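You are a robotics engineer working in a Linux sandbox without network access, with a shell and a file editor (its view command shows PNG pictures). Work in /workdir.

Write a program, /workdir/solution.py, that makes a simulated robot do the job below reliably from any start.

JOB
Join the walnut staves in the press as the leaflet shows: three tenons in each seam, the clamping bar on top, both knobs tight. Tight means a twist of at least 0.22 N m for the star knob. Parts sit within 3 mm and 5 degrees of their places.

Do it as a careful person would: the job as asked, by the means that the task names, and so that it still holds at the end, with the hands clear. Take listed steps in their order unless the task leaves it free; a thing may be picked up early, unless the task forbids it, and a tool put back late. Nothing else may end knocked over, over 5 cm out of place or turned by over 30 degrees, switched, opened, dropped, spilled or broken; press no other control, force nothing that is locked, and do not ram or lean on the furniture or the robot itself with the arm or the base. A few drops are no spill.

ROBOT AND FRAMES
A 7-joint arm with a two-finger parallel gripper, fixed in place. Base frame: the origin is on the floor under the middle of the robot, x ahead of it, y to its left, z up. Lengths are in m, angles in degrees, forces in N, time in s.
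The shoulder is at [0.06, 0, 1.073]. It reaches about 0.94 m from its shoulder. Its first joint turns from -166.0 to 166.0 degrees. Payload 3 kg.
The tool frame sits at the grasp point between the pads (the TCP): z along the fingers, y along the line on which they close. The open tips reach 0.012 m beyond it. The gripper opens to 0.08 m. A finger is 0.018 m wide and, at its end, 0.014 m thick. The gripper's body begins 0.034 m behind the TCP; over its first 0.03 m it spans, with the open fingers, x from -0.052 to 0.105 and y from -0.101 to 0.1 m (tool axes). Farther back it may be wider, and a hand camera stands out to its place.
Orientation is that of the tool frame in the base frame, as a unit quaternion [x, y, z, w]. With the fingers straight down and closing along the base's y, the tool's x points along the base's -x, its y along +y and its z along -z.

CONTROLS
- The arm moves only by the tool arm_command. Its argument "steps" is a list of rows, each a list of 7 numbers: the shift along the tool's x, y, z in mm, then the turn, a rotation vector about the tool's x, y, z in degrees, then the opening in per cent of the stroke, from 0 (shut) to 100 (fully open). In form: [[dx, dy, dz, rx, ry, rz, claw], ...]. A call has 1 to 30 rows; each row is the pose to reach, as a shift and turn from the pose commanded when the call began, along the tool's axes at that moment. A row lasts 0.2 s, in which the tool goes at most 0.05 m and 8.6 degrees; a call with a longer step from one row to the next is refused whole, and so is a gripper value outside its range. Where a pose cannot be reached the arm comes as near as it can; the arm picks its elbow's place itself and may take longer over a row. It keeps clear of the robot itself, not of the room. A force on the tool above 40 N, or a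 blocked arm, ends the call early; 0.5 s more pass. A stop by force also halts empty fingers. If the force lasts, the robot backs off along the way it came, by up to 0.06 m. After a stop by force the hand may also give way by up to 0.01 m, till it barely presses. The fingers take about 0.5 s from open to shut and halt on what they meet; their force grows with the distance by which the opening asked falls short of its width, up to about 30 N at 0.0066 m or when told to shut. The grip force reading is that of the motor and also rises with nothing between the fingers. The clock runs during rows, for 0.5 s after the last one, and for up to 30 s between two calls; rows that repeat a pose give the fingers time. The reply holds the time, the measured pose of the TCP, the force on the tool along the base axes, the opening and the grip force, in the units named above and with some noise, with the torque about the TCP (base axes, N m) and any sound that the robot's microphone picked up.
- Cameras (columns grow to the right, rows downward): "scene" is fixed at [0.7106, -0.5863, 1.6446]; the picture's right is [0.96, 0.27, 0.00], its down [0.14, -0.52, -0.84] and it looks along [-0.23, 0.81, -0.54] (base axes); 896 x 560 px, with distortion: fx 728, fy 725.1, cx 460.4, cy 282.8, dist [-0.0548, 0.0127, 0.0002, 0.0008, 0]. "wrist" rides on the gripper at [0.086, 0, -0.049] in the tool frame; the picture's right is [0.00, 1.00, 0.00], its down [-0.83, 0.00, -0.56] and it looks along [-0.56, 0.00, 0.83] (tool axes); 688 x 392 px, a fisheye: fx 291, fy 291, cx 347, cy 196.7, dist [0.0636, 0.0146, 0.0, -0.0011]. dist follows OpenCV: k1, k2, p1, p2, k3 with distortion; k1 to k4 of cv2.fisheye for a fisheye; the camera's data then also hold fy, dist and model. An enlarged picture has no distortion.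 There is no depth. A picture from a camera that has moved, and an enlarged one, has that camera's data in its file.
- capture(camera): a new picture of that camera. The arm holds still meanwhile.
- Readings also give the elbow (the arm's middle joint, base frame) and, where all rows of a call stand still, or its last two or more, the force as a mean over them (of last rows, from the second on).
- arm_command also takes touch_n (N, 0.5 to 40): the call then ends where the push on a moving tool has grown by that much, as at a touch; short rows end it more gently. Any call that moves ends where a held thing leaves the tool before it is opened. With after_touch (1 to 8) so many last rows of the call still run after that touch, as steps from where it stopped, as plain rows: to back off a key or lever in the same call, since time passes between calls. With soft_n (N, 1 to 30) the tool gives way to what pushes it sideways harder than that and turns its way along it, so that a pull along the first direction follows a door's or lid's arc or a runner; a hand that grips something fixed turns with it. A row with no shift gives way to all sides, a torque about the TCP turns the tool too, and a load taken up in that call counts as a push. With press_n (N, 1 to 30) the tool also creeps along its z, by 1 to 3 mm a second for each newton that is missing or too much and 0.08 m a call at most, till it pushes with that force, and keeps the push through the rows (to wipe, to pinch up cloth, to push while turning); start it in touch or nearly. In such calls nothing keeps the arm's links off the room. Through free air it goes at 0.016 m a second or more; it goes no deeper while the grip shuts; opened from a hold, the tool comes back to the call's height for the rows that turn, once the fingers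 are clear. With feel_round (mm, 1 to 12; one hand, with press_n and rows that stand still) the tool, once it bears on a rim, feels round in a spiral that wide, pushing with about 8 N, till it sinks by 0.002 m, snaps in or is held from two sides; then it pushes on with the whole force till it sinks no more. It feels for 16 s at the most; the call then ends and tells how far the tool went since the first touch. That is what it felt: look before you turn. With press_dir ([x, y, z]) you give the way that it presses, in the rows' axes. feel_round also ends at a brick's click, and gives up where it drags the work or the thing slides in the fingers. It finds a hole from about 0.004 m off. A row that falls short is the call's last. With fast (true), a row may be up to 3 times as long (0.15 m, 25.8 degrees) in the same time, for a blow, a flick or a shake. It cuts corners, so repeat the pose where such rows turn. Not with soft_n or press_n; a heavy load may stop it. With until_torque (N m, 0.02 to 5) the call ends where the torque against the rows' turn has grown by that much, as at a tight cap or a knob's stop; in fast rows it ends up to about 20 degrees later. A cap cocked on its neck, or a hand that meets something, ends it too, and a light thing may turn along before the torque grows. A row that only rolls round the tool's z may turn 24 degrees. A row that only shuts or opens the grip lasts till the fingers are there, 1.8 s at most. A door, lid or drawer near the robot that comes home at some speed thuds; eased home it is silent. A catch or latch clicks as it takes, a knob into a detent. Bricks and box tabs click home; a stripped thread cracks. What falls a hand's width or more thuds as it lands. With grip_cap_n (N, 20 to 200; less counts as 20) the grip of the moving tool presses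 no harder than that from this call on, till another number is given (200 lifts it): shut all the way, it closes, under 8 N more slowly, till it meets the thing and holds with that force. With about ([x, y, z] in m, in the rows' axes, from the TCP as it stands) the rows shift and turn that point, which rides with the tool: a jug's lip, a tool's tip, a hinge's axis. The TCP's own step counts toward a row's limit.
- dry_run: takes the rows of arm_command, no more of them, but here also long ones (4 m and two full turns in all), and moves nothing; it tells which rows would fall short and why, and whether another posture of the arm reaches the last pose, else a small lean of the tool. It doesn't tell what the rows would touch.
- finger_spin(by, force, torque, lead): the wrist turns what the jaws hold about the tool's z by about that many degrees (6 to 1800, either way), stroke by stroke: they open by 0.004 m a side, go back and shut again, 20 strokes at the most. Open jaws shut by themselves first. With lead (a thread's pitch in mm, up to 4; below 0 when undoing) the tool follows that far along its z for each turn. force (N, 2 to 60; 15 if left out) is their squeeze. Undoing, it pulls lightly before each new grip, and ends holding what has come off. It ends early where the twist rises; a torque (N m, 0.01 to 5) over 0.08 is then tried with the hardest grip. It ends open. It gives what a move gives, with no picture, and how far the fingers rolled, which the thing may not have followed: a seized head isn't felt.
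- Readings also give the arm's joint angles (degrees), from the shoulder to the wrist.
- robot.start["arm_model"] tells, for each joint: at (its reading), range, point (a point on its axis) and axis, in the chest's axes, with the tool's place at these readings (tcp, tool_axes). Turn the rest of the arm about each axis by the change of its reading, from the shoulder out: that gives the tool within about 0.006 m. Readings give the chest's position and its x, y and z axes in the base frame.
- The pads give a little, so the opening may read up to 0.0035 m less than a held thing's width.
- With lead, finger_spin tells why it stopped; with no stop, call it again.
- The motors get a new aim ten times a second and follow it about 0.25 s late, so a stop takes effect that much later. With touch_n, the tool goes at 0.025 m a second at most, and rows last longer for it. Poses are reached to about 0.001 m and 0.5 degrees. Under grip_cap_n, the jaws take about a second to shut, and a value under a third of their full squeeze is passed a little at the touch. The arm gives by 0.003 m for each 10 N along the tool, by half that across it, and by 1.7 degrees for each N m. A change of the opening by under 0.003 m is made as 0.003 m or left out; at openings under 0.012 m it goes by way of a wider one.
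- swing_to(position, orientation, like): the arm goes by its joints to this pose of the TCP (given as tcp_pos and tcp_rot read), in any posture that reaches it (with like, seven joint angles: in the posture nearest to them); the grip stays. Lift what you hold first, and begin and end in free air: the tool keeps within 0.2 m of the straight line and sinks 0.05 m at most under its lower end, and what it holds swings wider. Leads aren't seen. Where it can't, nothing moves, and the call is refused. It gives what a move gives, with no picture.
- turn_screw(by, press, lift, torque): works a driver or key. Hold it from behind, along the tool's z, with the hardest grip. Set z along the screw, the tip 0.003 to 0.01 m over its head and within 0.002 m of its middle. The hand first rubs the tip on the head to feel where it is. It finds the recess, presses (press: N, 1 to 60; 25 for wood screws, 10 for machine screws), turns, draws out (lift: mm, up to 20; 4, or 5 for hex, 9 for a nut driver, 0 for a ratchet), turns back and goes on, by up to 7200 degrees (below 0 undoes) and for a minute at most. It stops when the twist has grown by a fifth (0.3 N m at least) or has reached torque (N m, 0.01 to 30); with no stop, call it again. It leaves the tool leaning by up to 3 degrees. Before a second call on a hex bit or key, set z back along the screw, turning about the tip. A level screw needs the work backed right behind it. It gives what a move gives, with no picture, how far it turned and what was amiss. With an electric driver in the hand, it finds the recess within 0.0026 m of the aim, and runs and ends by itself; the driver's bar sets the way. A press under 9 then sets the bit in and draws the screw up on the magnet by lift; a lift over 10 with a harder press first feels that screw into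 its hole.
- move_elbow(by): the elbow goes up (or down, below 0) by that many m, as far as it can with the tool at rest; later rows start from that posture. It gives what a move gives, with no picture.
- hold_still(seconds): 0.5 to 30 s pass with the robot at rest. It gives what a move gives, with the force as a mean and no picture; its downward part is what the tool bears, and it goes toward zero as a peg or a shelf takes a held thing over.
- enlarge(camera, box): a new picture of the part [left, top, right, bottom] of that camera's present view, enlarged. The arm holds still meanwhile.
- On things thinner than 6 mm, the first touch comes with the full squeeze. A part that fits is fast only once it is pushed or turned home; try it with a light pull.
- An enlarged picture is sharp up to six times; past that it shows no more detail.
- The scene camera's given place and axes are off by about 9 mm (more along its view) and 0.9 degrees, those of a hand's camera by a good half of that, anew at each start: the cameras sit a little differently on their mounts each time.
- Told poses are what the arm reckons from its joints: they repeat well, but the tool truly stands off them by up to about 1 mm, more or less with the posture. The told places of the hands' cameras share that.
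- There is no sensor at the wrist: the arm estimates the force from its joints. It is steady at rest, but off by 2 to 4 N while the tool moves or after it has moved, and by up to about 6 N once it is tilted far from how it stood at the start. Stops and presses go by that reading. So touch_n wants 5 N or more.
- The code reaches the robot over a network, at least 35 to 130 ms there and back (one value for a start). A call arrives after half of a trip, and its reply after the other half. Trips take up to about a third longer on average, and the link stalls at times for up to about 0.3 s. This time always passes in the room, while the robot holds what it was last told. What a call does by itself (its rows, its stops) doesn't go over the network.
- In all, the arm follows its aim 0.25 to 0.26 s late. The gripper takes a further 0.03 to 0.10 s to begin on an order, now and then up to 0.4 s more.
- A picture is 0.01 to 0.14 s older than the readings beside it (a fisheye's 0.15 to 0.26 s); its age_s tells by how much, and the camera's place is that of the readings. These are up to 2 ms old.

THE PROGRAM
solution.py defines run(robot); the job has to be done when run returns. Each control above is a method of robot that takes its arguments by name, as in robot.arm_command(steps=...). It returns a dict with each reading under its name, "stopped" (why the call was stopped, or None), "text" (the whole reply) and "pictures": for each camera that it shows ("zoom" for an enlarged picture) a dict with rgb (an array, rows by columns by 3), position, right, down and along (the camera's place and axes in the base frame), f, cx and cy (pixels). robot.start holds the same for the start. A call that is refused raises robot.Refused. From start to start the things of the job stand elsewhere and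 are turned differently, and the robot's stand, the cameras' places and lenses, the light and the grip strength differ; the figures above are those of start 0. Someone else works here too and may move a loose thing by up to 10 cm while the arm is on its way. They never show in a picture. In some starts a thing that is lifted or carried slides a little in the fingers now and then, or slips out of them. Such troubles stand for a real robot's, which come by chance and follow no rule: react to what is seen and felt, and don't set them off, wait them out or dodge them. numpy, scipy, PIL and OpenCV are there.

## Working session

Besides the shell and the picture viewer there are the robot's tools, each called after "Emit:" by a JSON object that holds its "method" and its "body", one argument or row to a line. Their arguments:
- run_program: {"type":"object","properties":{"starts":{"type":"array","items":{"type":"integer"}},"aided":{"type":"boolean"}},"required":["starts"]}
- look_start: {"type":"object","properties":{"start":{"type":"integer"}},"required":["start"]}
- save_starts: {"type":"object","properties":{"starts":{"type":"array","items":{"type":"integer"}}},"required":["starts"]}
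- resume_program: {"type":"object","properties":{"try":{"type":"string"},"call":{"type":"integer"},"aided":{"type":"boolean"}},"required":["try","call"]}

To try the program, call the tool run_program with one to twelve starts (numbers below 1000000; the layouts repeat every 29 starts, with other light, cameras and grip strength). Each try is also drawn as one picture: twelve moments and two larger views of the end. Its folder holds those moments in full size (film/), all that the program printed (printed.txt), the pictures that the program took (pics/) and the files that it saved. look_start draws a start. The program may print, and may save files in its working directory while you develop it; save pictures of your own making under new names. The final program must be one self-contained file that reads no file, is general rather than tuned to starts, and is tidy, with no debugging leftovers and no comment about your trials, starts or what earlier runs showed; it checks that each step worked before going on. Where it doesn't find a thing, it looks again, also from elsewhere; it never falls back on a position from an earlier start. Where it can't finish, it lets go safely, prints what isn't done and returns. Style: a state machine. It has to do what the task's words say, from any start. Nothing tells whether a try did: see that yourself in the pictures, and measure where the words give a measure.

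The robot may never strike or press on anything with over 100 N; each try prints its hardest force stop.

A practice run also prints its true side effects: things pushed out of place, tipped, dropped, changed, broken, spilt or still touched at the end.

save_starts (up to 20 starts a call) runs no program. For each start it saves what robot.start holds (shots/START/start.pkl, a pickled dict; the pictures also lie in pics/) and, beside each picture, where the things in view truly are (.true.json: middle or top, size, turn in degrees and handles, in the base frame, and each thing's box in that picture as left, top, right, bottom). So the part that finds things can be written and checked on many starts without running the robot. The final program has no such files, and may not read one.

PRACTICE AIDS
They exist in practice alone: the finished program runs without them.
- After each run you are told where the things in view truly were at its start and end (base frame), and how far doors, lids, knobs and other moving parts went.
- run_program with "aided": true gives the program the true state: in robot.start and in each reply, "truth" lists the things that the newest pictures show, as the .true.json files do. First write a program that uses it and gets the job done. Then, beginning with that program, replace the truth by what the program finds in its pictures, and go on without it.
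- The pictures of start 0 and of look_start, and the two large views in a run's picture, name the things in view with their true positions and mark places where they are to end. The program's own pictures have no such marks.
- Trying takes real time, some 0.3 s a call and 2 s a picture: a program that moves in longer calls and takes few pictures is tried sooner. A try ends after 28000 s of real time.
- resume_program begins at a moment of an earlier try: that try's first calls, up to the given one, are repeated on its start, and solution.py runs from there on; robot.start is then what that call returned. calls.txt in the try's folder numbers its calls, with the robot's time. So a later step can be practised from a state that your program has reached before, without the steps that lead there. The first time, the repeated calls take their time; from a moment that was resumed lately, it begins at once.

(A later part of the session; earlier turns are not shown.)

Emit:
{"method": "run_program", "body": {
  "starts": [157,158,159,160,161,162,163,164,165,166,167,168]
}}

```text
start 157: the program ran to its end; ended at 1395 s after 583 calls; force stops 0; side effects: none; picture: runs/040_start157/film.png
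truly, at the start (base frame, m): outer walnut stave middle [0.543, 0.495, 0.768], turned 1.0 degrees; small loose tenon middle [0.507, -0.117, 0.772], turned -83.0 degrees; small loose tenon middle [0.554, -0.112, 0.772], turned -83.0 degrees; small loose tenon middle [0.602, -0.106, 0.772], turned -83.0 degrees; inner walnut stave middle [0.539, 0.628, 0.768], turned 1.0 degrees; small loose tenon middle [0.512, -0.159, 0.772], turned -83.0 degrees; small loose tenon middle [0.559, -0.153, 0.772], turned -83.0 degrees; small loose tenon middle [0.607, -0.148, 0.772], turned -83.0 degrees; inner walnut stave middle [0.437, 0.025, 0.768], turned -93.0 degrees; small loose tenon middle [0.516, -0.201, 0.772], turned -83.0 degrees; small loose tenon middle [0.564, -0.195, 0.772], turned -83.0 degrees; small loose tenon middle [0.612, -0.19, 0.772], turned -83.0 degrees; outer walnut stave middle [0.54, 0.572, 0.768], turned -5.0 degrees; maple clamping bar middle [0.51, 0.184, 0.751], turned 90.0 degrees; star knob middle [0.705, 0.375, 0.751], turned -152.0 degrees; star knob middle [0.435, 0.241, 0.751], turned -50.0 degrees
truly, at the end (base frame, m): outer walnut stave middle [0.612, 0.209, 0.786], turned -90.0 degrees; inner walnut stave middle [0.612, 0.208, 0.842], turned -90.0 degrees; inner walnut stave middle [0.613, 0.208, 0.898], turned 90.0 degrees; outer walnut stave middle [0.613, 0.209, 0.954], turned -90.0 degrees; maple clamping bar middle [0.611, 0.209, 0.993], turned 90.0 degrees; star knob middle [0.612, 0.036, 1.015], turned -73.0 degrees; star knob middle [0.612, 0.384, 1.015], turned 21.0 degrees
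The panel is joined and both knobs are tight.
real 1227s, of that in calls 1036s, 583 calls
sim time 1395.0

start 158: the program ran to its end; ended at 1234 s after 508 calls; force stops 0; side effects: none; picture: runs/040_start158/film.png
truly, at the start (base frame, m): outer walnut stave middle [0.501, 0.46, 0.768], turned -1.0 degrees; small loose tenon middle [0.384, -0.115, 0.772], turned -82.0 degrees; small loose tenon middle [0.431, -0.108, 0.772], turned -82.0 degrees; small loose tenon middle [0.479, -0.101, 0.772], turned -82.0 degrees; inner walnut stave middle [0.513, 0.681, 0.768], turned 13.0 degrees; small loose tenon middle [0.39, -0.156, 0.772], turned -82.0 degrees; small loose tenon middle [0.437, -0.149, 0.772], turned -82.0 degrees; small loose tenon middle [0.485, -0.142, 0.772], turned -82.0 degrees; inner walnut stave middle [0.514, -0.038, 0.768], turned 3.0 degrees; small loose tenon middle [0.396, -0.198, 0.772], turned -82.0 degrees; small loose tenon middle [0.443, -0.191, 0.772], turned -82.0 degrees; small loose tenon middle [0.491, -0.184, 0.772], turned -82.0 degrees; outer walnut stave middle [0.506, 0.57, 0.768], turned -1.0 degrees; maple clamping bar middle [0.444, 0.195, 0.751], turned -94.0 degrees; star knob middle [0.36, 0.176, 0.751], turned -156.0 degrees; star knob middle [0.369, 0.365, 0.751], turned -16.0 degrees
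truly, at the end (base frame, m): outer walnut stave middle [0.562, 0.211, 0.786], turned -90.0 degrees; inner walnut stave middle [0.563, 0.213, 0.898], turned -90.0 degrees; inner walnut stave middle [0.563, 0.212, 0.842], turned -90.0 degrees; outer walnut stave middle [0.564, 0.211, 0.954], turned -90.0 degrees; maple clamping bar middle [0.562, 0.21, 0.993], turned -90.0 degrees; star knob middle [0.562, 0.384, 1.015], turned -60.0 degrees; star knob middle [0.562, 0.036, 1.015], turned -34.0 degrees
The panel is joined and both knobs are tight.
real 1185s, of that in calls 1004s, 508 calls
sim time 1234.3

start 159: the program ran to its end; ended at 1385 s after 537 calls; force stops 0; side effects: none; picture: runs/040_start159/film.png
truly, at the start (base frame, m): outer walnut stave middle [0.153, 0.601, 0.768], turned -147.0 degrees; small loose tenon middle [0.54, 0.166, 0.772], turned -82.0 degrees; small loose tenon middle [0.588, 0.172, 0.772], turned -82.0 degrees; small loose tenon middle [0.635, 0.178, 0.772], turned -82.0 degrees; inner walnut stave middle [-0.004, 0.788, 0.768], turned -157.0 degrees; small loose tenon middle [0.546, 0.124, 0.772], turned -82.0 degrees; small loose tenon middle [0.593, 0.13, 0.772], turned -82.0 degrees; small loose tenon middle [0.641, 0.137, 0.772], turned -82.0 degrees; inner walnut stave middle [0.502, 0.219, 0.768], turned 47.0 degrees; small loose tenon middle [0.551, 0.082, 0.772], turned -82.0 degrees; small loose tenon middle [0.599, 0.089, 0.772], turned -82.0 degrees; small loose tenon middle [0.646, 0.095, 0.772], turned -82.0 degrees; outer walnut stave middle [0.083, 0.634, 0.768], turned 46.0 degrees; maple clamping bar middle [0.299, 0.362, 0.751], turned -48.0 degrees; star knob middle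 [-0.033, 0.597, 0.751], turned -152.0 degrees; star knob middle [0.482, 0.531, 0.751], turned -139.0 degrees
truly, at the end (base frame, m): outer walnut stave middle [0.355, 0.44, 0.786], turned 135.0 degrees; inner walnut stave middle [0.356, 0.44, 0.898], turned 135.0 degrees; inner walnut stave middle [0.355, 0.44, 0.842], turned 135.0 degrees; outer walnut stave middle [0.356, 0.44, 0.954], turned -45.0 degrees; maple clamping bar middle [0.355, 0.44, 0.993], turned 135.0 degrees; star knob middle [0.478, 0.317, 1.015], turned 175.0 degrees; star knob middle [0.232, 0.563, 1.015], turned -116.0 degrees
The panel is joined and both knobs are tight.
real 1235s, of that in calls 1015s, 537 calls
sim time 1384.9

start 160: the program ran to its end; ended at 1152 s after 556 calls; force stops 1, the hardest at 40 N; side effects: pn stave0 is still touched; picture: runs/040_start160/film.png
truly, at the start (base frame, m): outer walnut stave middle [0.084, 0.599, 0.768], turned 58.0 degrees; small loose tenon middle [0.469, 0.219, 0.772], turned -79.0 degrees; small loose tenon middle [0.516, 0.228, 0.772], turned -79.0 degrees; small loose tenon middle [0.563, 0.237, 0.772], turned -79.0 degrees; inner walnut stave middle [-0.044, 0.769, 0.768], turned 7.0 degrees; small loose tenon middle [0.477, 0.178, 0.772], turned -79.0 degrees; small loose tenon middle [0.524, 0.187, 0.772], turned -79.0 degrees; small loose tenon middle [0.571, 0.196, 0.772], turned -79.0 degrees; inner walnut stave middle [0.404, 0.096, 0.768], turned -51.0 degrees; small loose tenon middle [0.484, 0.137, 0.772], turned -79.0 degrees; small loose tenon middle [0.532, 0.146, 0.772], turned -79.0 degrees; small loose tenon middle [0.579, 0.155, 0.772], turned -79.0 degrees; outer walnut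 stave middle [0.056, 0.682, 0.768], turned 46.0 degrees; maple clamping bar middle [0.246, 0.372, 0.751], turned 131.0 degrees; star knob middle [0.409, 0.625, 0.751], turned -125.0 degrees; star knob middle [0.48, 0.476, 0.751], turned 120.0 degrees
truly, at the end (base frame, m): outer walnut stave middle [0.156, 0.356, 0.841], turned -45.0 degrees; small loose tenon middle [0.563, 0.237, 0.772], turned -79.0 degrees; inner walnut stave middle [-0.039, 0.767, 0.768], turned -174.0 degrees; inner walnut stave middle [0.404, 0.096, 0.768], turned -51.0 degrees; outer walnut stave middle [0.056, 0.682, 0.768], turned 46.0 degrees; maple clamping bar middle [0.241, 0.354, 0.751], turned 131.0 degrees; star knob middle [0.623, 0.44, 0.751], turned -105.0 degrees; star knob middle [0.577, 0.504, 0.751], turned 120.0 degrees; tenon holder middle [0.524, 0.187, 0.752], turned -79.0 degrees
Trouble in state seat: the first outer stave does not go down into its seat
Trouble in state seat: the first outer stave does not go down into its seat
Trouble in state carry: the arm was stopped: stopped in row 4: the force on the tool passed its limit at 40 N (the readings are from after the stop); the commanded pose is now the measured one
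Trouble in state set_down: the place for the first outer stave is not free
Trouble in state set_down: the place for the first outer stave is not free
Trouble in state set_down: the place for the first outer stave is not free
Trouble in state set_down: the place for the first outer stave is not free
Trouble in state set_down: the place for the first outer stave is not free
Trouble in state set_down: the place for the first outer stave is not free
Trouble in state set_down: the place for the first outer stave is not free
Trouble in state set_down: the place for the first outer stave is not free
Trouble in state carry: there is no place for the first outer stave
stopped on purpose
real 1073s, of that in calls 831s, 556 calls
sim time 1151.9

start 161: the program ran to its end; ended at 1419 s after 600 calls; force stops 0; side effects: none; picture: runs/040_start161/film.png
truly, at the start (base frame, m): outer walnut stave middle [0.114, 0.652, 0.768], turned 50.0 degrees; small loose tenon middle [0.591, 0.296, 0.772], turned -41.0 degrees; small loose tenon middle [0.623, 0.332, 0.772], turned -41.0 degrees; small loose tenon middle [0.655, 0.368, 0.772], turned -41.0 degrees; inner walnut stave middle [0.007, 0.801, 0.768], turned 24.0 degrees; small loose tenon middle [0.623, 0.268, 0.772], turned -41.0 degrees; small loose tenon middle [0.655, 0.304, 0.772], turned -41.0 degrees; small loose tenon middle [0.686, 0.34, 0.772], turned -41.0 degrees; inner walnut stave middle [0.54, 0.099, 0.768], turned 152.0 degrees; small loose tenon middle [0.654, 0.24, 0.772], turned -41.0 degrees; small loose tenon middle [0.686, 0.276, 0.772], turned -41.0 degrees; small loose tenon middle [0.718, 0.313, 0.772], turned -41.0 degrees; outer walnut stave middle [0.083,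 0.705, 0.768], turned 45.0 degrees; maple clamping bar middle [0.268, 0.448, 0.751], turned -45.0 degrees; star knob middle [0.212, 0.379, 0.751], turned 20.0 degrees; star knob middle [0.424, 0.263, 0.751], turned 90.0 degrees
truly, at the end (base frame, m): outer walnut stave middle [0.355, 0.511, 0.786], turned -45.0 degrees; inner walnut stave middle [0.356, 0.512, 0.898], turned -45.0 degrees; inner walnut stave middle [0.356, 0.511, 0.842], turned 135.0 degrees; outer walnut stave middle [0.356, 0.511, 0.954], turned -45.0 degrees; maple clamping bar middle [0.355, 0.511, 0.993], turned -45.0 degrees; star knob middle [0.232, 0.634, 1.015], turned 75.0 degrees; star knob middle [0.478, 0.387, 1.015], turned 83.0 degrees
Trouble in state lift: the arm was stopped: stopped in row 6: the held thing left the tool; the commanded pose is now the measured one
The panel is joined and both knobs are tight.
real 1270s, of that in calls 1074s, 600 calls
sim time 1419.2

start 162: the program ran to its end; ended at 1310 s after 534 calls; force stops 0; side effects: none; picture: runs/040_start162/film.png
truly, at the start (base frame, m): outer walnut stave middle [0.236, 0.623, 0.768], turned 45.0 degrees; small loose tenon middle [0.609, 0.145, 0.772], turned -51.0 degrees; small loose tenon middle [0.646, 0.176, 0.772], turned -51.0 degrees; small loose tenon middle [0.684, 0.206, 0.772], turned -51.0 degrees; inner walnut stave middle [0.089, 0.753, 0.768], turned 28.0 degrees; small loose tenon middle [0.635, 0.113, 0.772], turned -51.0 degrees; small loose tenon middle [0.673, 0.143, 0.772], turned -51.0 degrees; small loose tenon middle [0.71, 0.173, 0.772], turned -51.0 degrees; inner walnut stave middle [0.62, 0.269, 0.768], turned 48.0 degrees; small loose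 tenon middle [0.662, 0.08, 0.772], turned -51.0 degrees; small loose tenon middle [0.699, 0.11, 0.772], turned -51.0 degrees; small loose tenon middle [0.736, 0.14, 0.772], turned -51.0 degrees; outer walnut stave middle [0.207, 0.695, 0.768], turned 44.0 degrees; maple clamping bar middle [0.348, 0.415, 0.751], turned -46.0 degrees; star knob middle [0.242, 0.414, 0.751], turned 110.0 degrees; star knob middle [0.515, 0.1, 0.751], turned 55.0 degrees
truly, at the end (base frame, m): outer walnut stave middle [0.462, 0.475, 0.786], turned -45.0 degrees; inner walnut stave middle [0.462, 0.474, 0.842], turned -45.0 degrees; inner walnut stave middle [0.461, 0.475, 0.898], turned 135.0 degrees; outer walnut stave middle [0.462, 0.476, 0.954], turned -45.0 degrees; maple clamping bar middle [0.461, 0.475, 0.993], turned -45.0 degrees; star knob middle [0.584, 0.352, 1.015], turned 111.0 degrees; star knob middle [0.338, 0.598, 1.015], turned 96.0 degrees
The panel is joined and both knobs are tight.
real 1197s, of that in calls 1019s, 534 calls
sim time 1310.4

start 163: the program ran to its end; ended at 1394 s after 559 calls; force stops 0; side effects: none; picture: runs/040_start163/film.png
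truly, at the start (base frame, m): outer walnut stave middle [0.469, 0.316, 0.768], turned -174.0 degrees; small loose tenon middle [0.454, -0.291, 0.772], turned -107.0 degrees; small loose tenon middle [0.5, -0.305, 0.772], turned -107.0 degrees; small loose tenon middle [0.546, -0.319, 0.772], turned -107.0 degrees; inner walnut stave middle [0.5, 0.49, 0.768], turned 156.0 degrees; small loose tenon middle [0.442, -0.332, 0.772], turned -107.0 degrees; small loose tenon middle [0.488, -0.345, 0.772], turned -107.0 degrees; small loose tenon middle [0.533, -0.359, 0.772], turned -107.0 degrees; inner walnut stave middle [0.539, -0.19, 0.768], turned -6.0 degrees; small loose tenon middle [0.429, -0.372, 0.772], turned -107.0 degrees; small loose tenon middle [0.475, -0.386, 0.772], turned -107.0 degrees; small loose tenon middle [0.521, -0.4, 0.772], turned -107.0 degrees; outer walnut stave middle [0.507, 0.388, 0.768], turned 0.0 degrees; maple clamping bar middle [0.464, 0.075, 0.751], turned -88.0 degrees; star knob middle [0.396, 0.246, 0.751], turned -51.0 degrees; star knob middle [0.373, 0.104, 0.751], turned -113.0 degrees
truly, at the end (base frame, m): outer walnut stave middle [0.562, 0.06, 0.786], turned 90.0 degrees; inner walnut stave middle [0.563, 0.059, 0.898], turned 90.0 degrees; inner walnut stave middle [0.563, 0.059, 0.842], turned -90.0 degrees; outer walnut stave middle [0.563, 0.06, 0.954], turned -90.0 degrees; maple clamping bar middle [0.562, 0.06, 0.993], turned -90.0 degrees; star knob middle [0.562, 0.234, 1.015], turned -9.0 degrees; star knob middle [0.562, -0.114, 1.015], turned -110.0 degrees
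Trouble in state lift: the arm was stopped: stopped in row 5: the held thing left the tool; the commanded pose is now the measured one
The panel is joined and both knobs are tight.
real 1233s, of that in calls 1051s, 559 calls
sim time 1393.6

start 164: the program ran to its end; ended at 1033 s after 467 calls; force stops 0; side effects: none; picture: runs/040_start164/film.png
truly, at the start (base frame, m): outer walnut stave middle [0.591, 0.302, 0.768], turned -8.0 degrees; small loose tenon middle [0.6, -0.254, 0.772], turned -124.0 degrees; small loose tenon middle [0.64, -0.281, 0.772], turned -124.0 degrees; small loose tenon middle [0.68, -0.308, 0.772], turned -124.0 degrees; inner walnut stave middle [0.583, 0.551, 0.768], turned -14.0 degrees; small loose tenon middle [0.577, -0.289, 0.772], turned -124.0 degrees; small loose tenon middle [0.616, -0.316, 0.772], turned -124.0 degrees; small loose tenon middle [0.656, -0.343, 0.772], turned -124.0 degrees; inner walnut stave middle [0.575, -0.181, 0.768], turned -4.0 degrees; small loose tenon middle [0.553, -0.323, 0.772], turned -124.0 degrees; small loose tenon middle [0.593, -0.35, 0.772], turned -124.0 degrees; small loose tenon middle [0.632, -0.377, 0.772], turned -124.0 degrees; outer walnut stave middle [0.575, 0.409, 0.768], turned 3.0 degrees; maple clamping bar middle [0.682, 0.059, 0.751], turned -91.0 degrees; star knob middle [0.508, -0.033, 0.751], turned 127.0 degrees; star knob middle [0.493, 0.053, 0.751], turned 80.0 degrees
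truly, at the end (base frame, m): outer walnut stave middle [0.612, 0.061, 0.786], turned -90.0 degrees; inner walnut stave middle [0.613, 0.061, 0.898], turned -90.0 degrees; inner walnut stave middle [0.613, 0.059, 0.842], turned -90.0 degrees; outer walnut stave middle [0.612, 0.061, 0.954], turned -90.0 degrees; maple clamping bar middle [0.682, 0.059, 0.751], turned -91.0 degrees; star knob middle [0.508, -0.033, 0.751], turned 127.0 degrees; star knob middle [0.493, 0.053, 0.751], turned 80.0 degrees
Trouble in state choose: no bar is within the hand's reach
Trouble in state choose: no bar is within the hand's reach
Trouble in state choose: no bar is within the hand's reach
Not fitted: bar, knob, knob
The knobs are not tight.
real 1106s, of that in calls 767s, 467 calls
sim time 1033.2

start 165: the program ran to its end; ended at 1289 s after 515 calls; force stops 0; side effects: none; picture: runs/040_start165/film.png
truly, at the start (base frame, m): outer walnut stave middle [0.158, 0.68, 0.768], turned 50.0 degrees; small loose tenon middle [0.609, 0.266, 0.772], turned -67.0 degrees; small loose tenon middle [0.654, 0.285, 0.772], turned -67.0 degrees; small loose tenon middle [0.698, 0.303, 0.772], turned -67.0 degrees; inner walnut stave middle [0.006, 0.796, 0.768], turned 40.0 degrees; small loose tenon middle [0.625, 0.228, 0.772], turned -67.0 degrees; small loose tenon middle [0.67, 0.246, 0.772], turned -67.0 degrees; small loose tenon middle [0.714, 0.265, 0.772], turned -67.0 degrees; inner walnut stave middle [0.496, 0.274, 0.768], turned -138.0 degrees; small loose tenon middle [0.642, 0.189, 0.772], turned -67.0 degrees; small loose tenon middle [0.686, 0.207, 0.772], turned -67.0 degrees; small loose tenon middle [0.73, 0.226, 0.772],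 turned -67.0 degrees; outer walnut stave middle [0.061, 0.698, 0.768], turned 51.0 degrees; maple clamping bar middle [0.288, 0.447, 0.751], turned -48.0 degrees; star knob middle [0.124, 0.433, 0.751], turned 161.0 degrees; star knob middle [0.25, 0.33, 0.751], turned 104.0 degrees
truly, at the end (base frame, m): outer walnut stave middle [0.355, 0.511, 0.786], turned -45.0 degrees; inner walnut stave middle [0.355, 0.511, 0.898], turned -45.0 degrees; inner walnut stave middle [0.355, 0.512, 0.842], turned 135.0 degrees; outer walnut stave middle [0.355, 0.511, 0.954], turned -46.0 degrees; maple clamping bar middle [0.355, 0.512, 0.993], turned -45.0 degrees; star knob middle [0.232, 0.634, 1.015], turned -135.0 degrees; star knob middle [0.478, 0.387, 1.015], turned 70.0 degrees
The panel is joined and both knobs are tight.
real 1171s, of that in calls 981s, 515 calls
sim time 1289.0

start 166: the program ran to its end; ended at 1502 s after 626 calls; force stops 0; side effects: none; picture: runs/040_start166/film.png
truly, at the start (base frame, m): outer walnut stave middle [0.555, 0.265, 0.768], turned 170.0 degrees; small loose tenon middle [0.61, -0.297, 0.772], turned -103.0 degrees; small loose tenon middle [0.657, -0.308, 0.772], turned -103.0 degrees; small loose tenon middle [0.703, -0.319, 0.772], turned -103.0 degrees; inner walnut stave middle [0.591, 0.507, 0.768], turned -164.0 degrees; small loose tenon middle [0.6, -0.338, 0.772], turned -103.0 degrees; small loose tenon middle [0.647, -0.349, 0.772], turned -103.0 degrees; small loose tenon middle [0.694, -0.36, 0.772], turned -103.0 degrees; inner walnut stave middle [0.583, -0.231, 0.768], turned -1.0 degrees; small loose tenon middle [0.59, -0.378, 0.772], turned -103.0 degrees; small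 loose tenon middle [0.637, -0.39, 0.772], turned -103.0 degrees; small loose tenon middle [0.684, -0.401, 0.772], turned -103.0 degrees; outer walnut stave middle [0.549, 0.367, 0.768], turned -3.0 degrees; maple clamping bar middle [0.511, -0.004, 0.751], turned -86.0 degrees; star knob middle [0.435, 0.053, 0.751], turned 138.0 degrees; star knob middle [0.44, -0.143, 0.751], turned 73.0 degrees
truly, at the end (base frame, m): outer walnut stave middle [0.612, 0.01, 0.786], turned 90.0 degrees; inner walnut stave middle [0.613, 0.009, 0.898], turned 90.0 degrees; inner walnut stave middle [0.613, 0.009, 0.842], turned 90.0 degrees; outer walnut stave middle [0.614, 0.01, 0.954], turned -90.0 degrees; maple clamping bar middle [0.613, 0.011, 0.993], turned -90.0 degrees; star knob middle [0.612, -0.164, 1.015], turned 108.0 degrees; star knob middle [0.612, 0.184, 1.015], turned 150.0 degrees
Trouble in state lift: the arm was stopped: stopped in row 6: the held thing left the tool; the commanded pose is now the measured one
The panel is joined and both knobs are tight.
real 1282s, of that in calls 1097s, 626 calls
sim time 1502.2

start 167: the program ran to its end; ended at 1310 s after 502 calls; force stops 0; side effects: none; picture: runs/040_start167/film.png
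truly, at the start (base frame, m): outer walnut stave middle [0.72, -0.121, 0.768], turned -42.0 degrees; small loose tenon middle [0.334, -0.614, 0.772], turned -128.0 degrees; small loose tenon middle [0.373, -0.644, 0.772], turned -128.0 degrees; small loose tenon middle [0.411, -0.673, 0.772], turned -128.0 degrees; inner walnut stave middle [0.871, 0.03, 0.768], turned 132.0 degrees; small loose tenon middle [0.309, -0.648, 0.772], turned -128.0 degrees; small loose tenon middle [0.347, -0.677, 0.772], turned -128.0 degrees; small loose tenon middle [0.385, -0.706, 0.772], turned -128.0 degrees; inner walnut stave middle [0.601, -0.48, 0.768], turned 47.0 degrees; small loose tenon middle [0.283, -0.681, 0.772], turned -128.0 degrees; small loose tenon middle [0.321, -0.71, 0.772], turned -128.0 degrees; small loose tenon middle [0.359, -0.739, 0.772], turned -128.0 degrees; outer walnut stave middle [0.815, -0.068, 0.768], turned -64.0 degrees; maple clamping bar middle [0.522, -0.265, 0.751], turned -137.0 degrees; star knob middle [0.357, -0.333, 0.751], turned 20.0 degrees; star knob middle [0.294, -0.398, 0.751], turned 164.0 degrees
truly, at the end (base frame, m): outer walnut stave middle [0.582, -0.355, 0.786], turned -135.0 degrees; inner walnut stave middle [0.582, -0.355, 0.898], turned 45.0 degrees; inner walnut stave middle [0.582, -0.355, 0.842], turned 45.0 degrees; outer walnut stave middle [0.582, -0.355, 0.954], turned -135.0 degrees; maple clamping bar middle [0.581, -0.355, 0.993], turned 45.0 degrees; star knob middle [0.704, -0.232, 1.015], turned 107.0 degrees; star knob middle [0.458, -0.478, 1.015], turned 171.0 degrees
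The panel is joined and both knobs are tight.
real 1203s, of that in calls 1012s, 502 calls
sim time 1310.4

start 168: the program ran to its end; ended at 1328 s after 550 calls; force stops 0; side effects: none; picture: runs/040_start168/film.png
truly, at the start (base frame, m): outer walnut stave middle [0.229, 0.719, 0.768], turned 44.0 degrees; small loose tenon middle [0.697, 0.244, 0.772], turned -35.0 degrees; small loose tenon middle [0.724, 0.283, 0.772], turned -35.0 degrees; small loose tenon middle [0.751, 0.322, 0.772], turned -35.0 degrees; inner walnut stave middle [0.094, 0.833, 0.768], turned -172.0 degrees; small loose tenon middle [0.731, 0.22, 0.772], turned -35.0 degrees; small loose tenon middle [0.759, 0.259, 0.772], turned -35.0 degrees; small loose tenon middle [0.786, 0.298, 0.772], turned -35.0 degrees; inner walnut stave middle [0.682, 0.369, 0.768], turned -131.0 degrees; small loose tenon middle [0.766, 0.196, 0.772], turned -35.0 degrees; small loose tenon middle [0.793, 0.235, 0.772], turned -35.0 degrees; small loose tenon middle [0.82, 0.274, 0.772], turned -35.0 degrees; outer walnut stave middle [0.189, 0.74, 0.768], turned 46.0 degrees; maple clamping bar middle [0.385, 0.462, 0.751], turned 137.0 degrees; star knob middle [0.486, 0.688, 0.751], turned 64.0 degrees; star knob middle [0.55, 0.198, 0.751], turned 75.0 degrees
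truly, at the end (base frame, m): outer walnut stave middle [0.461, 0.547, 0.786], turned -45.0 degrees; inner walnut stave middle [0.462, 0.546, 0.898], turned 135.0 degrees; inner walnut stave middle [0.46, 0.547, 0.842], turned 135.0 degrees; outer walnut stave middle [0.462, 0.546, 0.954], turned -46.0 degrees; maple clamping bar middle [0.461, 0.547, 0.993], turned 135.0 degrees; star knob middle [0.584, 0.423, 1.015], turned -130.0 degrees; star knob middle [0.338, 0.669, 1.015], turned 131.0 degrees
The panel is joined and both knobs are tight.
real 1214s, of that in calls 1004s, 550 calls
sim time 1328.3
```

```bash
cd /workdir; cat dev/lg; W=190 dev/lg 040_start160 0 260 | grep -v "stock" | head -130
```

```text
#!/bin/bash
# lg run [from-call] [to-call] [grep]: compact log
f=$(ls -d /workdir/runs/$1 /workdir/runs/$1* 2>/dev/null | sort | head -1)/log.txt
awk -v a=${2:-0} -v b=${3:-99999} '{n=substr($1,2)+0; if ($0 !~ /^\[[0-9]/ || (n>=a && n<=b)) print}' $f | sed 's/np.float64//g; s/  */ /g; s/\[ /[/g; s/ \]/]/g; s/-0\.\([] ]\)/0\1/g; s/\.\([] ]\)/\1/g' | grep -E "${4:-.}" | cut -c1-${W:-190}
[0 0s] calibrate
[19 27s] mounts [4.5 -1.4 -1.4 -0.2 -0.2 -0.1] [320.112 475.828 757.999 0.083 -0.009 -45.031]
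[19 27s] survey
[37 50s] leaflet [-316.4 150.9 -10.7 59.7 0 0.2]
[41 64s] ticks [0.73 0.78 0.78]
[46 73s] ticks [0.01 0.01 0]
[51 88s] rack [348.2 -60.4 7 0 -0.1 145.7] [(0.85), (0.99), (0.97), (0.85), (0.89), (0.93), (0.87), (0.93), (0.96)]
[59 106s] fallen inner stave [-495.5 -44.8 -14.3] (array([-464.4, -49.4, 37.6, 0 , -0.1, -128.4]), 0, (0.95))
[59 106s] cpu 11s
[59 106s] choose
[59 106s] errand turn inner stave Face at [-464.4 -49.4 37.6 0 -0.1 -128.4] lean0 o0 slant0 l0 sw0 m1.0 cost0.0 -> False
[59 106s] approach
[63 121s] confirm True [-464.2 -49.4 37.5 -0.1 -0.1 -128.4] 0.98
[63 121s] grasp
[64 127s] touch [0.3 0.7 0.1 -0.1 0.2 0.1] F [1.5, 0.9, 0.5] w 0.0381
[65 128s] lift
[66 130s] check_load
[67 130s] load None [0.77 0.25 -0.21 0 0.42 0.07] [0.98 89] w 0.0239
[67 130s] carry
[67 130s] deliver turn [-464.7 -30.4 37.9 -0.1 0 51.5] lean 0 slant 0 sw 0.0 miny -49.4
[71 144s] set_down
[72 144s] load None [0.54 0.18 -0.3 0 0.4 0.04] [0.99 88] w 0.0239
[73 150s] stop: stopped in row 21: the force on the tool changed by as much as was asked; the commanded pose now lies on the row's line, as far along as the tool got heard: None F [0.3, 0.5,
[73 150s] touch [0.2 -0.1 -3.5 -0.1 -0.1 -0.3] F [0.3, 0.5, -2.4] w 0.0239
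[75 154s] check_stance
[75 154s] survey
[92 176s] leaflet [-316.4 150.9 -10.7 59.7 0 0.2]
[95 183s] rack [348.2 -60.2 7.3 0 -0.1 145.7] [(0.87), (0.97), (0.97), (0.95), (0.99), (0.94), (0.86), (0.97), (0.96)]
[106 204s] fallen inner stave [-496.2 -26.2 -14.3] (array([-464.9, -30.1, 37.4, 0 , -0.1, -128.3]), 0, (0.98))
[106 204s] choose
[106 204s] errand turn inner stave Face at [-464.9 -30.1 37.4 0 -0.1 -128.3] lean0 o0 slant0 l0 sw0 m1.0 cost0.0 -> False
[106 204s] approach
[113 223s] confirm True [-464.8 -30.1 37.3 0 0 -128.4] 1.0
[113 223s] grasp
[114 229s] touch [0.1 0.2 0 -0.1 -0.1 0] F [2.5, 0.6, 0.8] w 0.0378
[115 230s] lift
[116 232s] check_load
[117 232s] load None [0.46 0.16 0.28 0 0.48 0.06] [0.97 86] w 0.0239
[117 232s] carry
[117 232s] deliver turn [-475 -48 37.9 -0.1 0 51.6] lean 0 slant 0 sw 0.0 miny -48.2
[122 245s] set_down
[123 245s] load None [0.15 0.15 0.13 0 0.37 0.03] [0.99 88] w 0.0239
[124 251s] stop: stopped in row 21: the force on the tool changed by as much as was asked; the commanded pose now lies on the row's line, as far along as the tool got heard: None F [1.6, 0.7
[124 251s] touch [0 -0.5 -3.4 0.3 0 0.1] F [1.6, 0.7, -1.4] w 0.0239
[126 254s] check_stance
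[126 254s] survey
[143 276s] leaflet [-316.4 150.9 -10.7 59.7 0 0.2]
[146 283s] rack [348.2 -60.2 7.2 0 -0.1 145.7] [(0.86), (0.99), (0.96), (0.92), (0.85), (0.94), (0.85), (0.9), (0.97)]
[157 303s] fallen inner stave [-507.6 -46.1 -13.3] (array([-475.5, -47.2, 37.2, 0 , 0 , -128.6]), 0, (0.97))
[157 303s] choose
[157 303s] errand turn inner stave Face at [-475.5 -47.2 37.2 0 0 -128.6] lean0 o0 slant0 l0 sw0 m1.0 cost0.0 -> False
[157 303s] approach
[164 322s] confirm True [-475.5 -47.2 37.2 0 0 -128.6] 0.98
[164 322s] grasp
[165 328s] touch [0.8 0.1 -0.5 0 -0.1 0.1] F [1.1, 1.9, 0.7] w 0.0378
[166 329s] lift
[167 331s] check_load
[168 331s] load None [-0.16 0.17 -0.06 0 0.53 0.13] [0.98 86] w 0.0239
[168 331s] carry
[168 331s] deliver turn [-465.6 -29.8 37.9 -0.1 0 51.5] lean 0 slant 1 sw 0.0 miny -47.0
[173 344s] set_down
[174 344s] load None [-0.41 0.18 -0.17 0 0.46 0.03] [0.99 88] w 0.0239
[175 350s] stop: stopped in row 21: the force on the tool changed by as much as was asked; the commanded pose now lies on the row's line, as far along as the tool got heard: None F [1.6, 0.0
[175 350s] touch [-0.1 -0.3 -3.5 0 -0.1 -0.4] F [1.6, 0.0, -1.1] w 0.0239
[177 354s] check_stance
[177 354s] survey
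[194 376s] leaflet [-316.4 150.9 -10.7 59.7 0 0.2]
[197 382s] rack [348.2 -60.3 7.1 0 -0.1 145.7] [(0.91), (0.98), (0.96), (0.94), (0.97), (0.93), (0.91), (0.95), (0.97)]
[208 403s] fallen inner stave [-497.6 -26.9 -13.8] (array([-466.2, -29.5, 37.3, 0 , -0.1, -128.3]), 0, (0.98))
[208 403s] choose
[208 403s] errand turn inner stave Face at [-466.2 -29.5 37.3 0 -0.1 -128.3] lean0 o0 slant0 l0 sw0 m1.0 cost0.0 -> False
[208 403s] approach
[215 422s] confirm True [-466.2 -29.6 37.3 0 -0.1 -128.3] 0.52
[215 422s] grasp
[216 428s] touch [-0.3 0.3 0.3 -0.3 0.2 0] F [2.1, 2.6, 1.5] w 0.0378
[217 429s] lift
[218 431s] check_load
[219 431s] load None [0.96 0.19 0.16 0 0.43 0.08] [0.98 88] w 0.0239
[219 431s] carry
[219 431s] deliver turn [-476.9 -46.5 37.9 -0.1 0 51.8] lean 0 slant 0 sw 0.0 miny -47.2
[224 444s] set_down
[225 444s] load None [0.7 0.22 0 0 0.33 0.01] [0.98 88] w 0.0239
[226 450s] stop: stopped in row 21: the force on the tool changed by as much as was asked; the commanded pose now lies on the row's line, as far along as the tool got heard: None F [3.1, 1.3
[226 450s] touch [0.1 -0.2 -3.4 0.3 -0.1 0.1] F [3.1, 1.3, -1.8] w 0.0239
[228 454s] check_stance
[228 454s] survey
[245 475s] leaflet [-316.4 150.9 -10.7 59.7 0 0.2]
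[248 482s] rack [348.4 -60.3 7.3 0 -0.1 145.7] [(0.88), (0.97), (0.97), (0.94), (0.99), (0.96), (0.93), (0.92), (0.99)]
[259 502s] fallen inner stave [-507.3 -40.8 -13.9] (array([-477.5, -45.8, 37.5, 0 , -0.1, -128.4]), 0, (0.97))
[259 502s] choose
[259 502s] errand turn inner stave Face at [-477.5 -45.8 37.5 0 -0.1 -128.4] lean0 o0 slant0 l0 sw0 m1.0 cost0.0 -> False
[259 502s] approach
```

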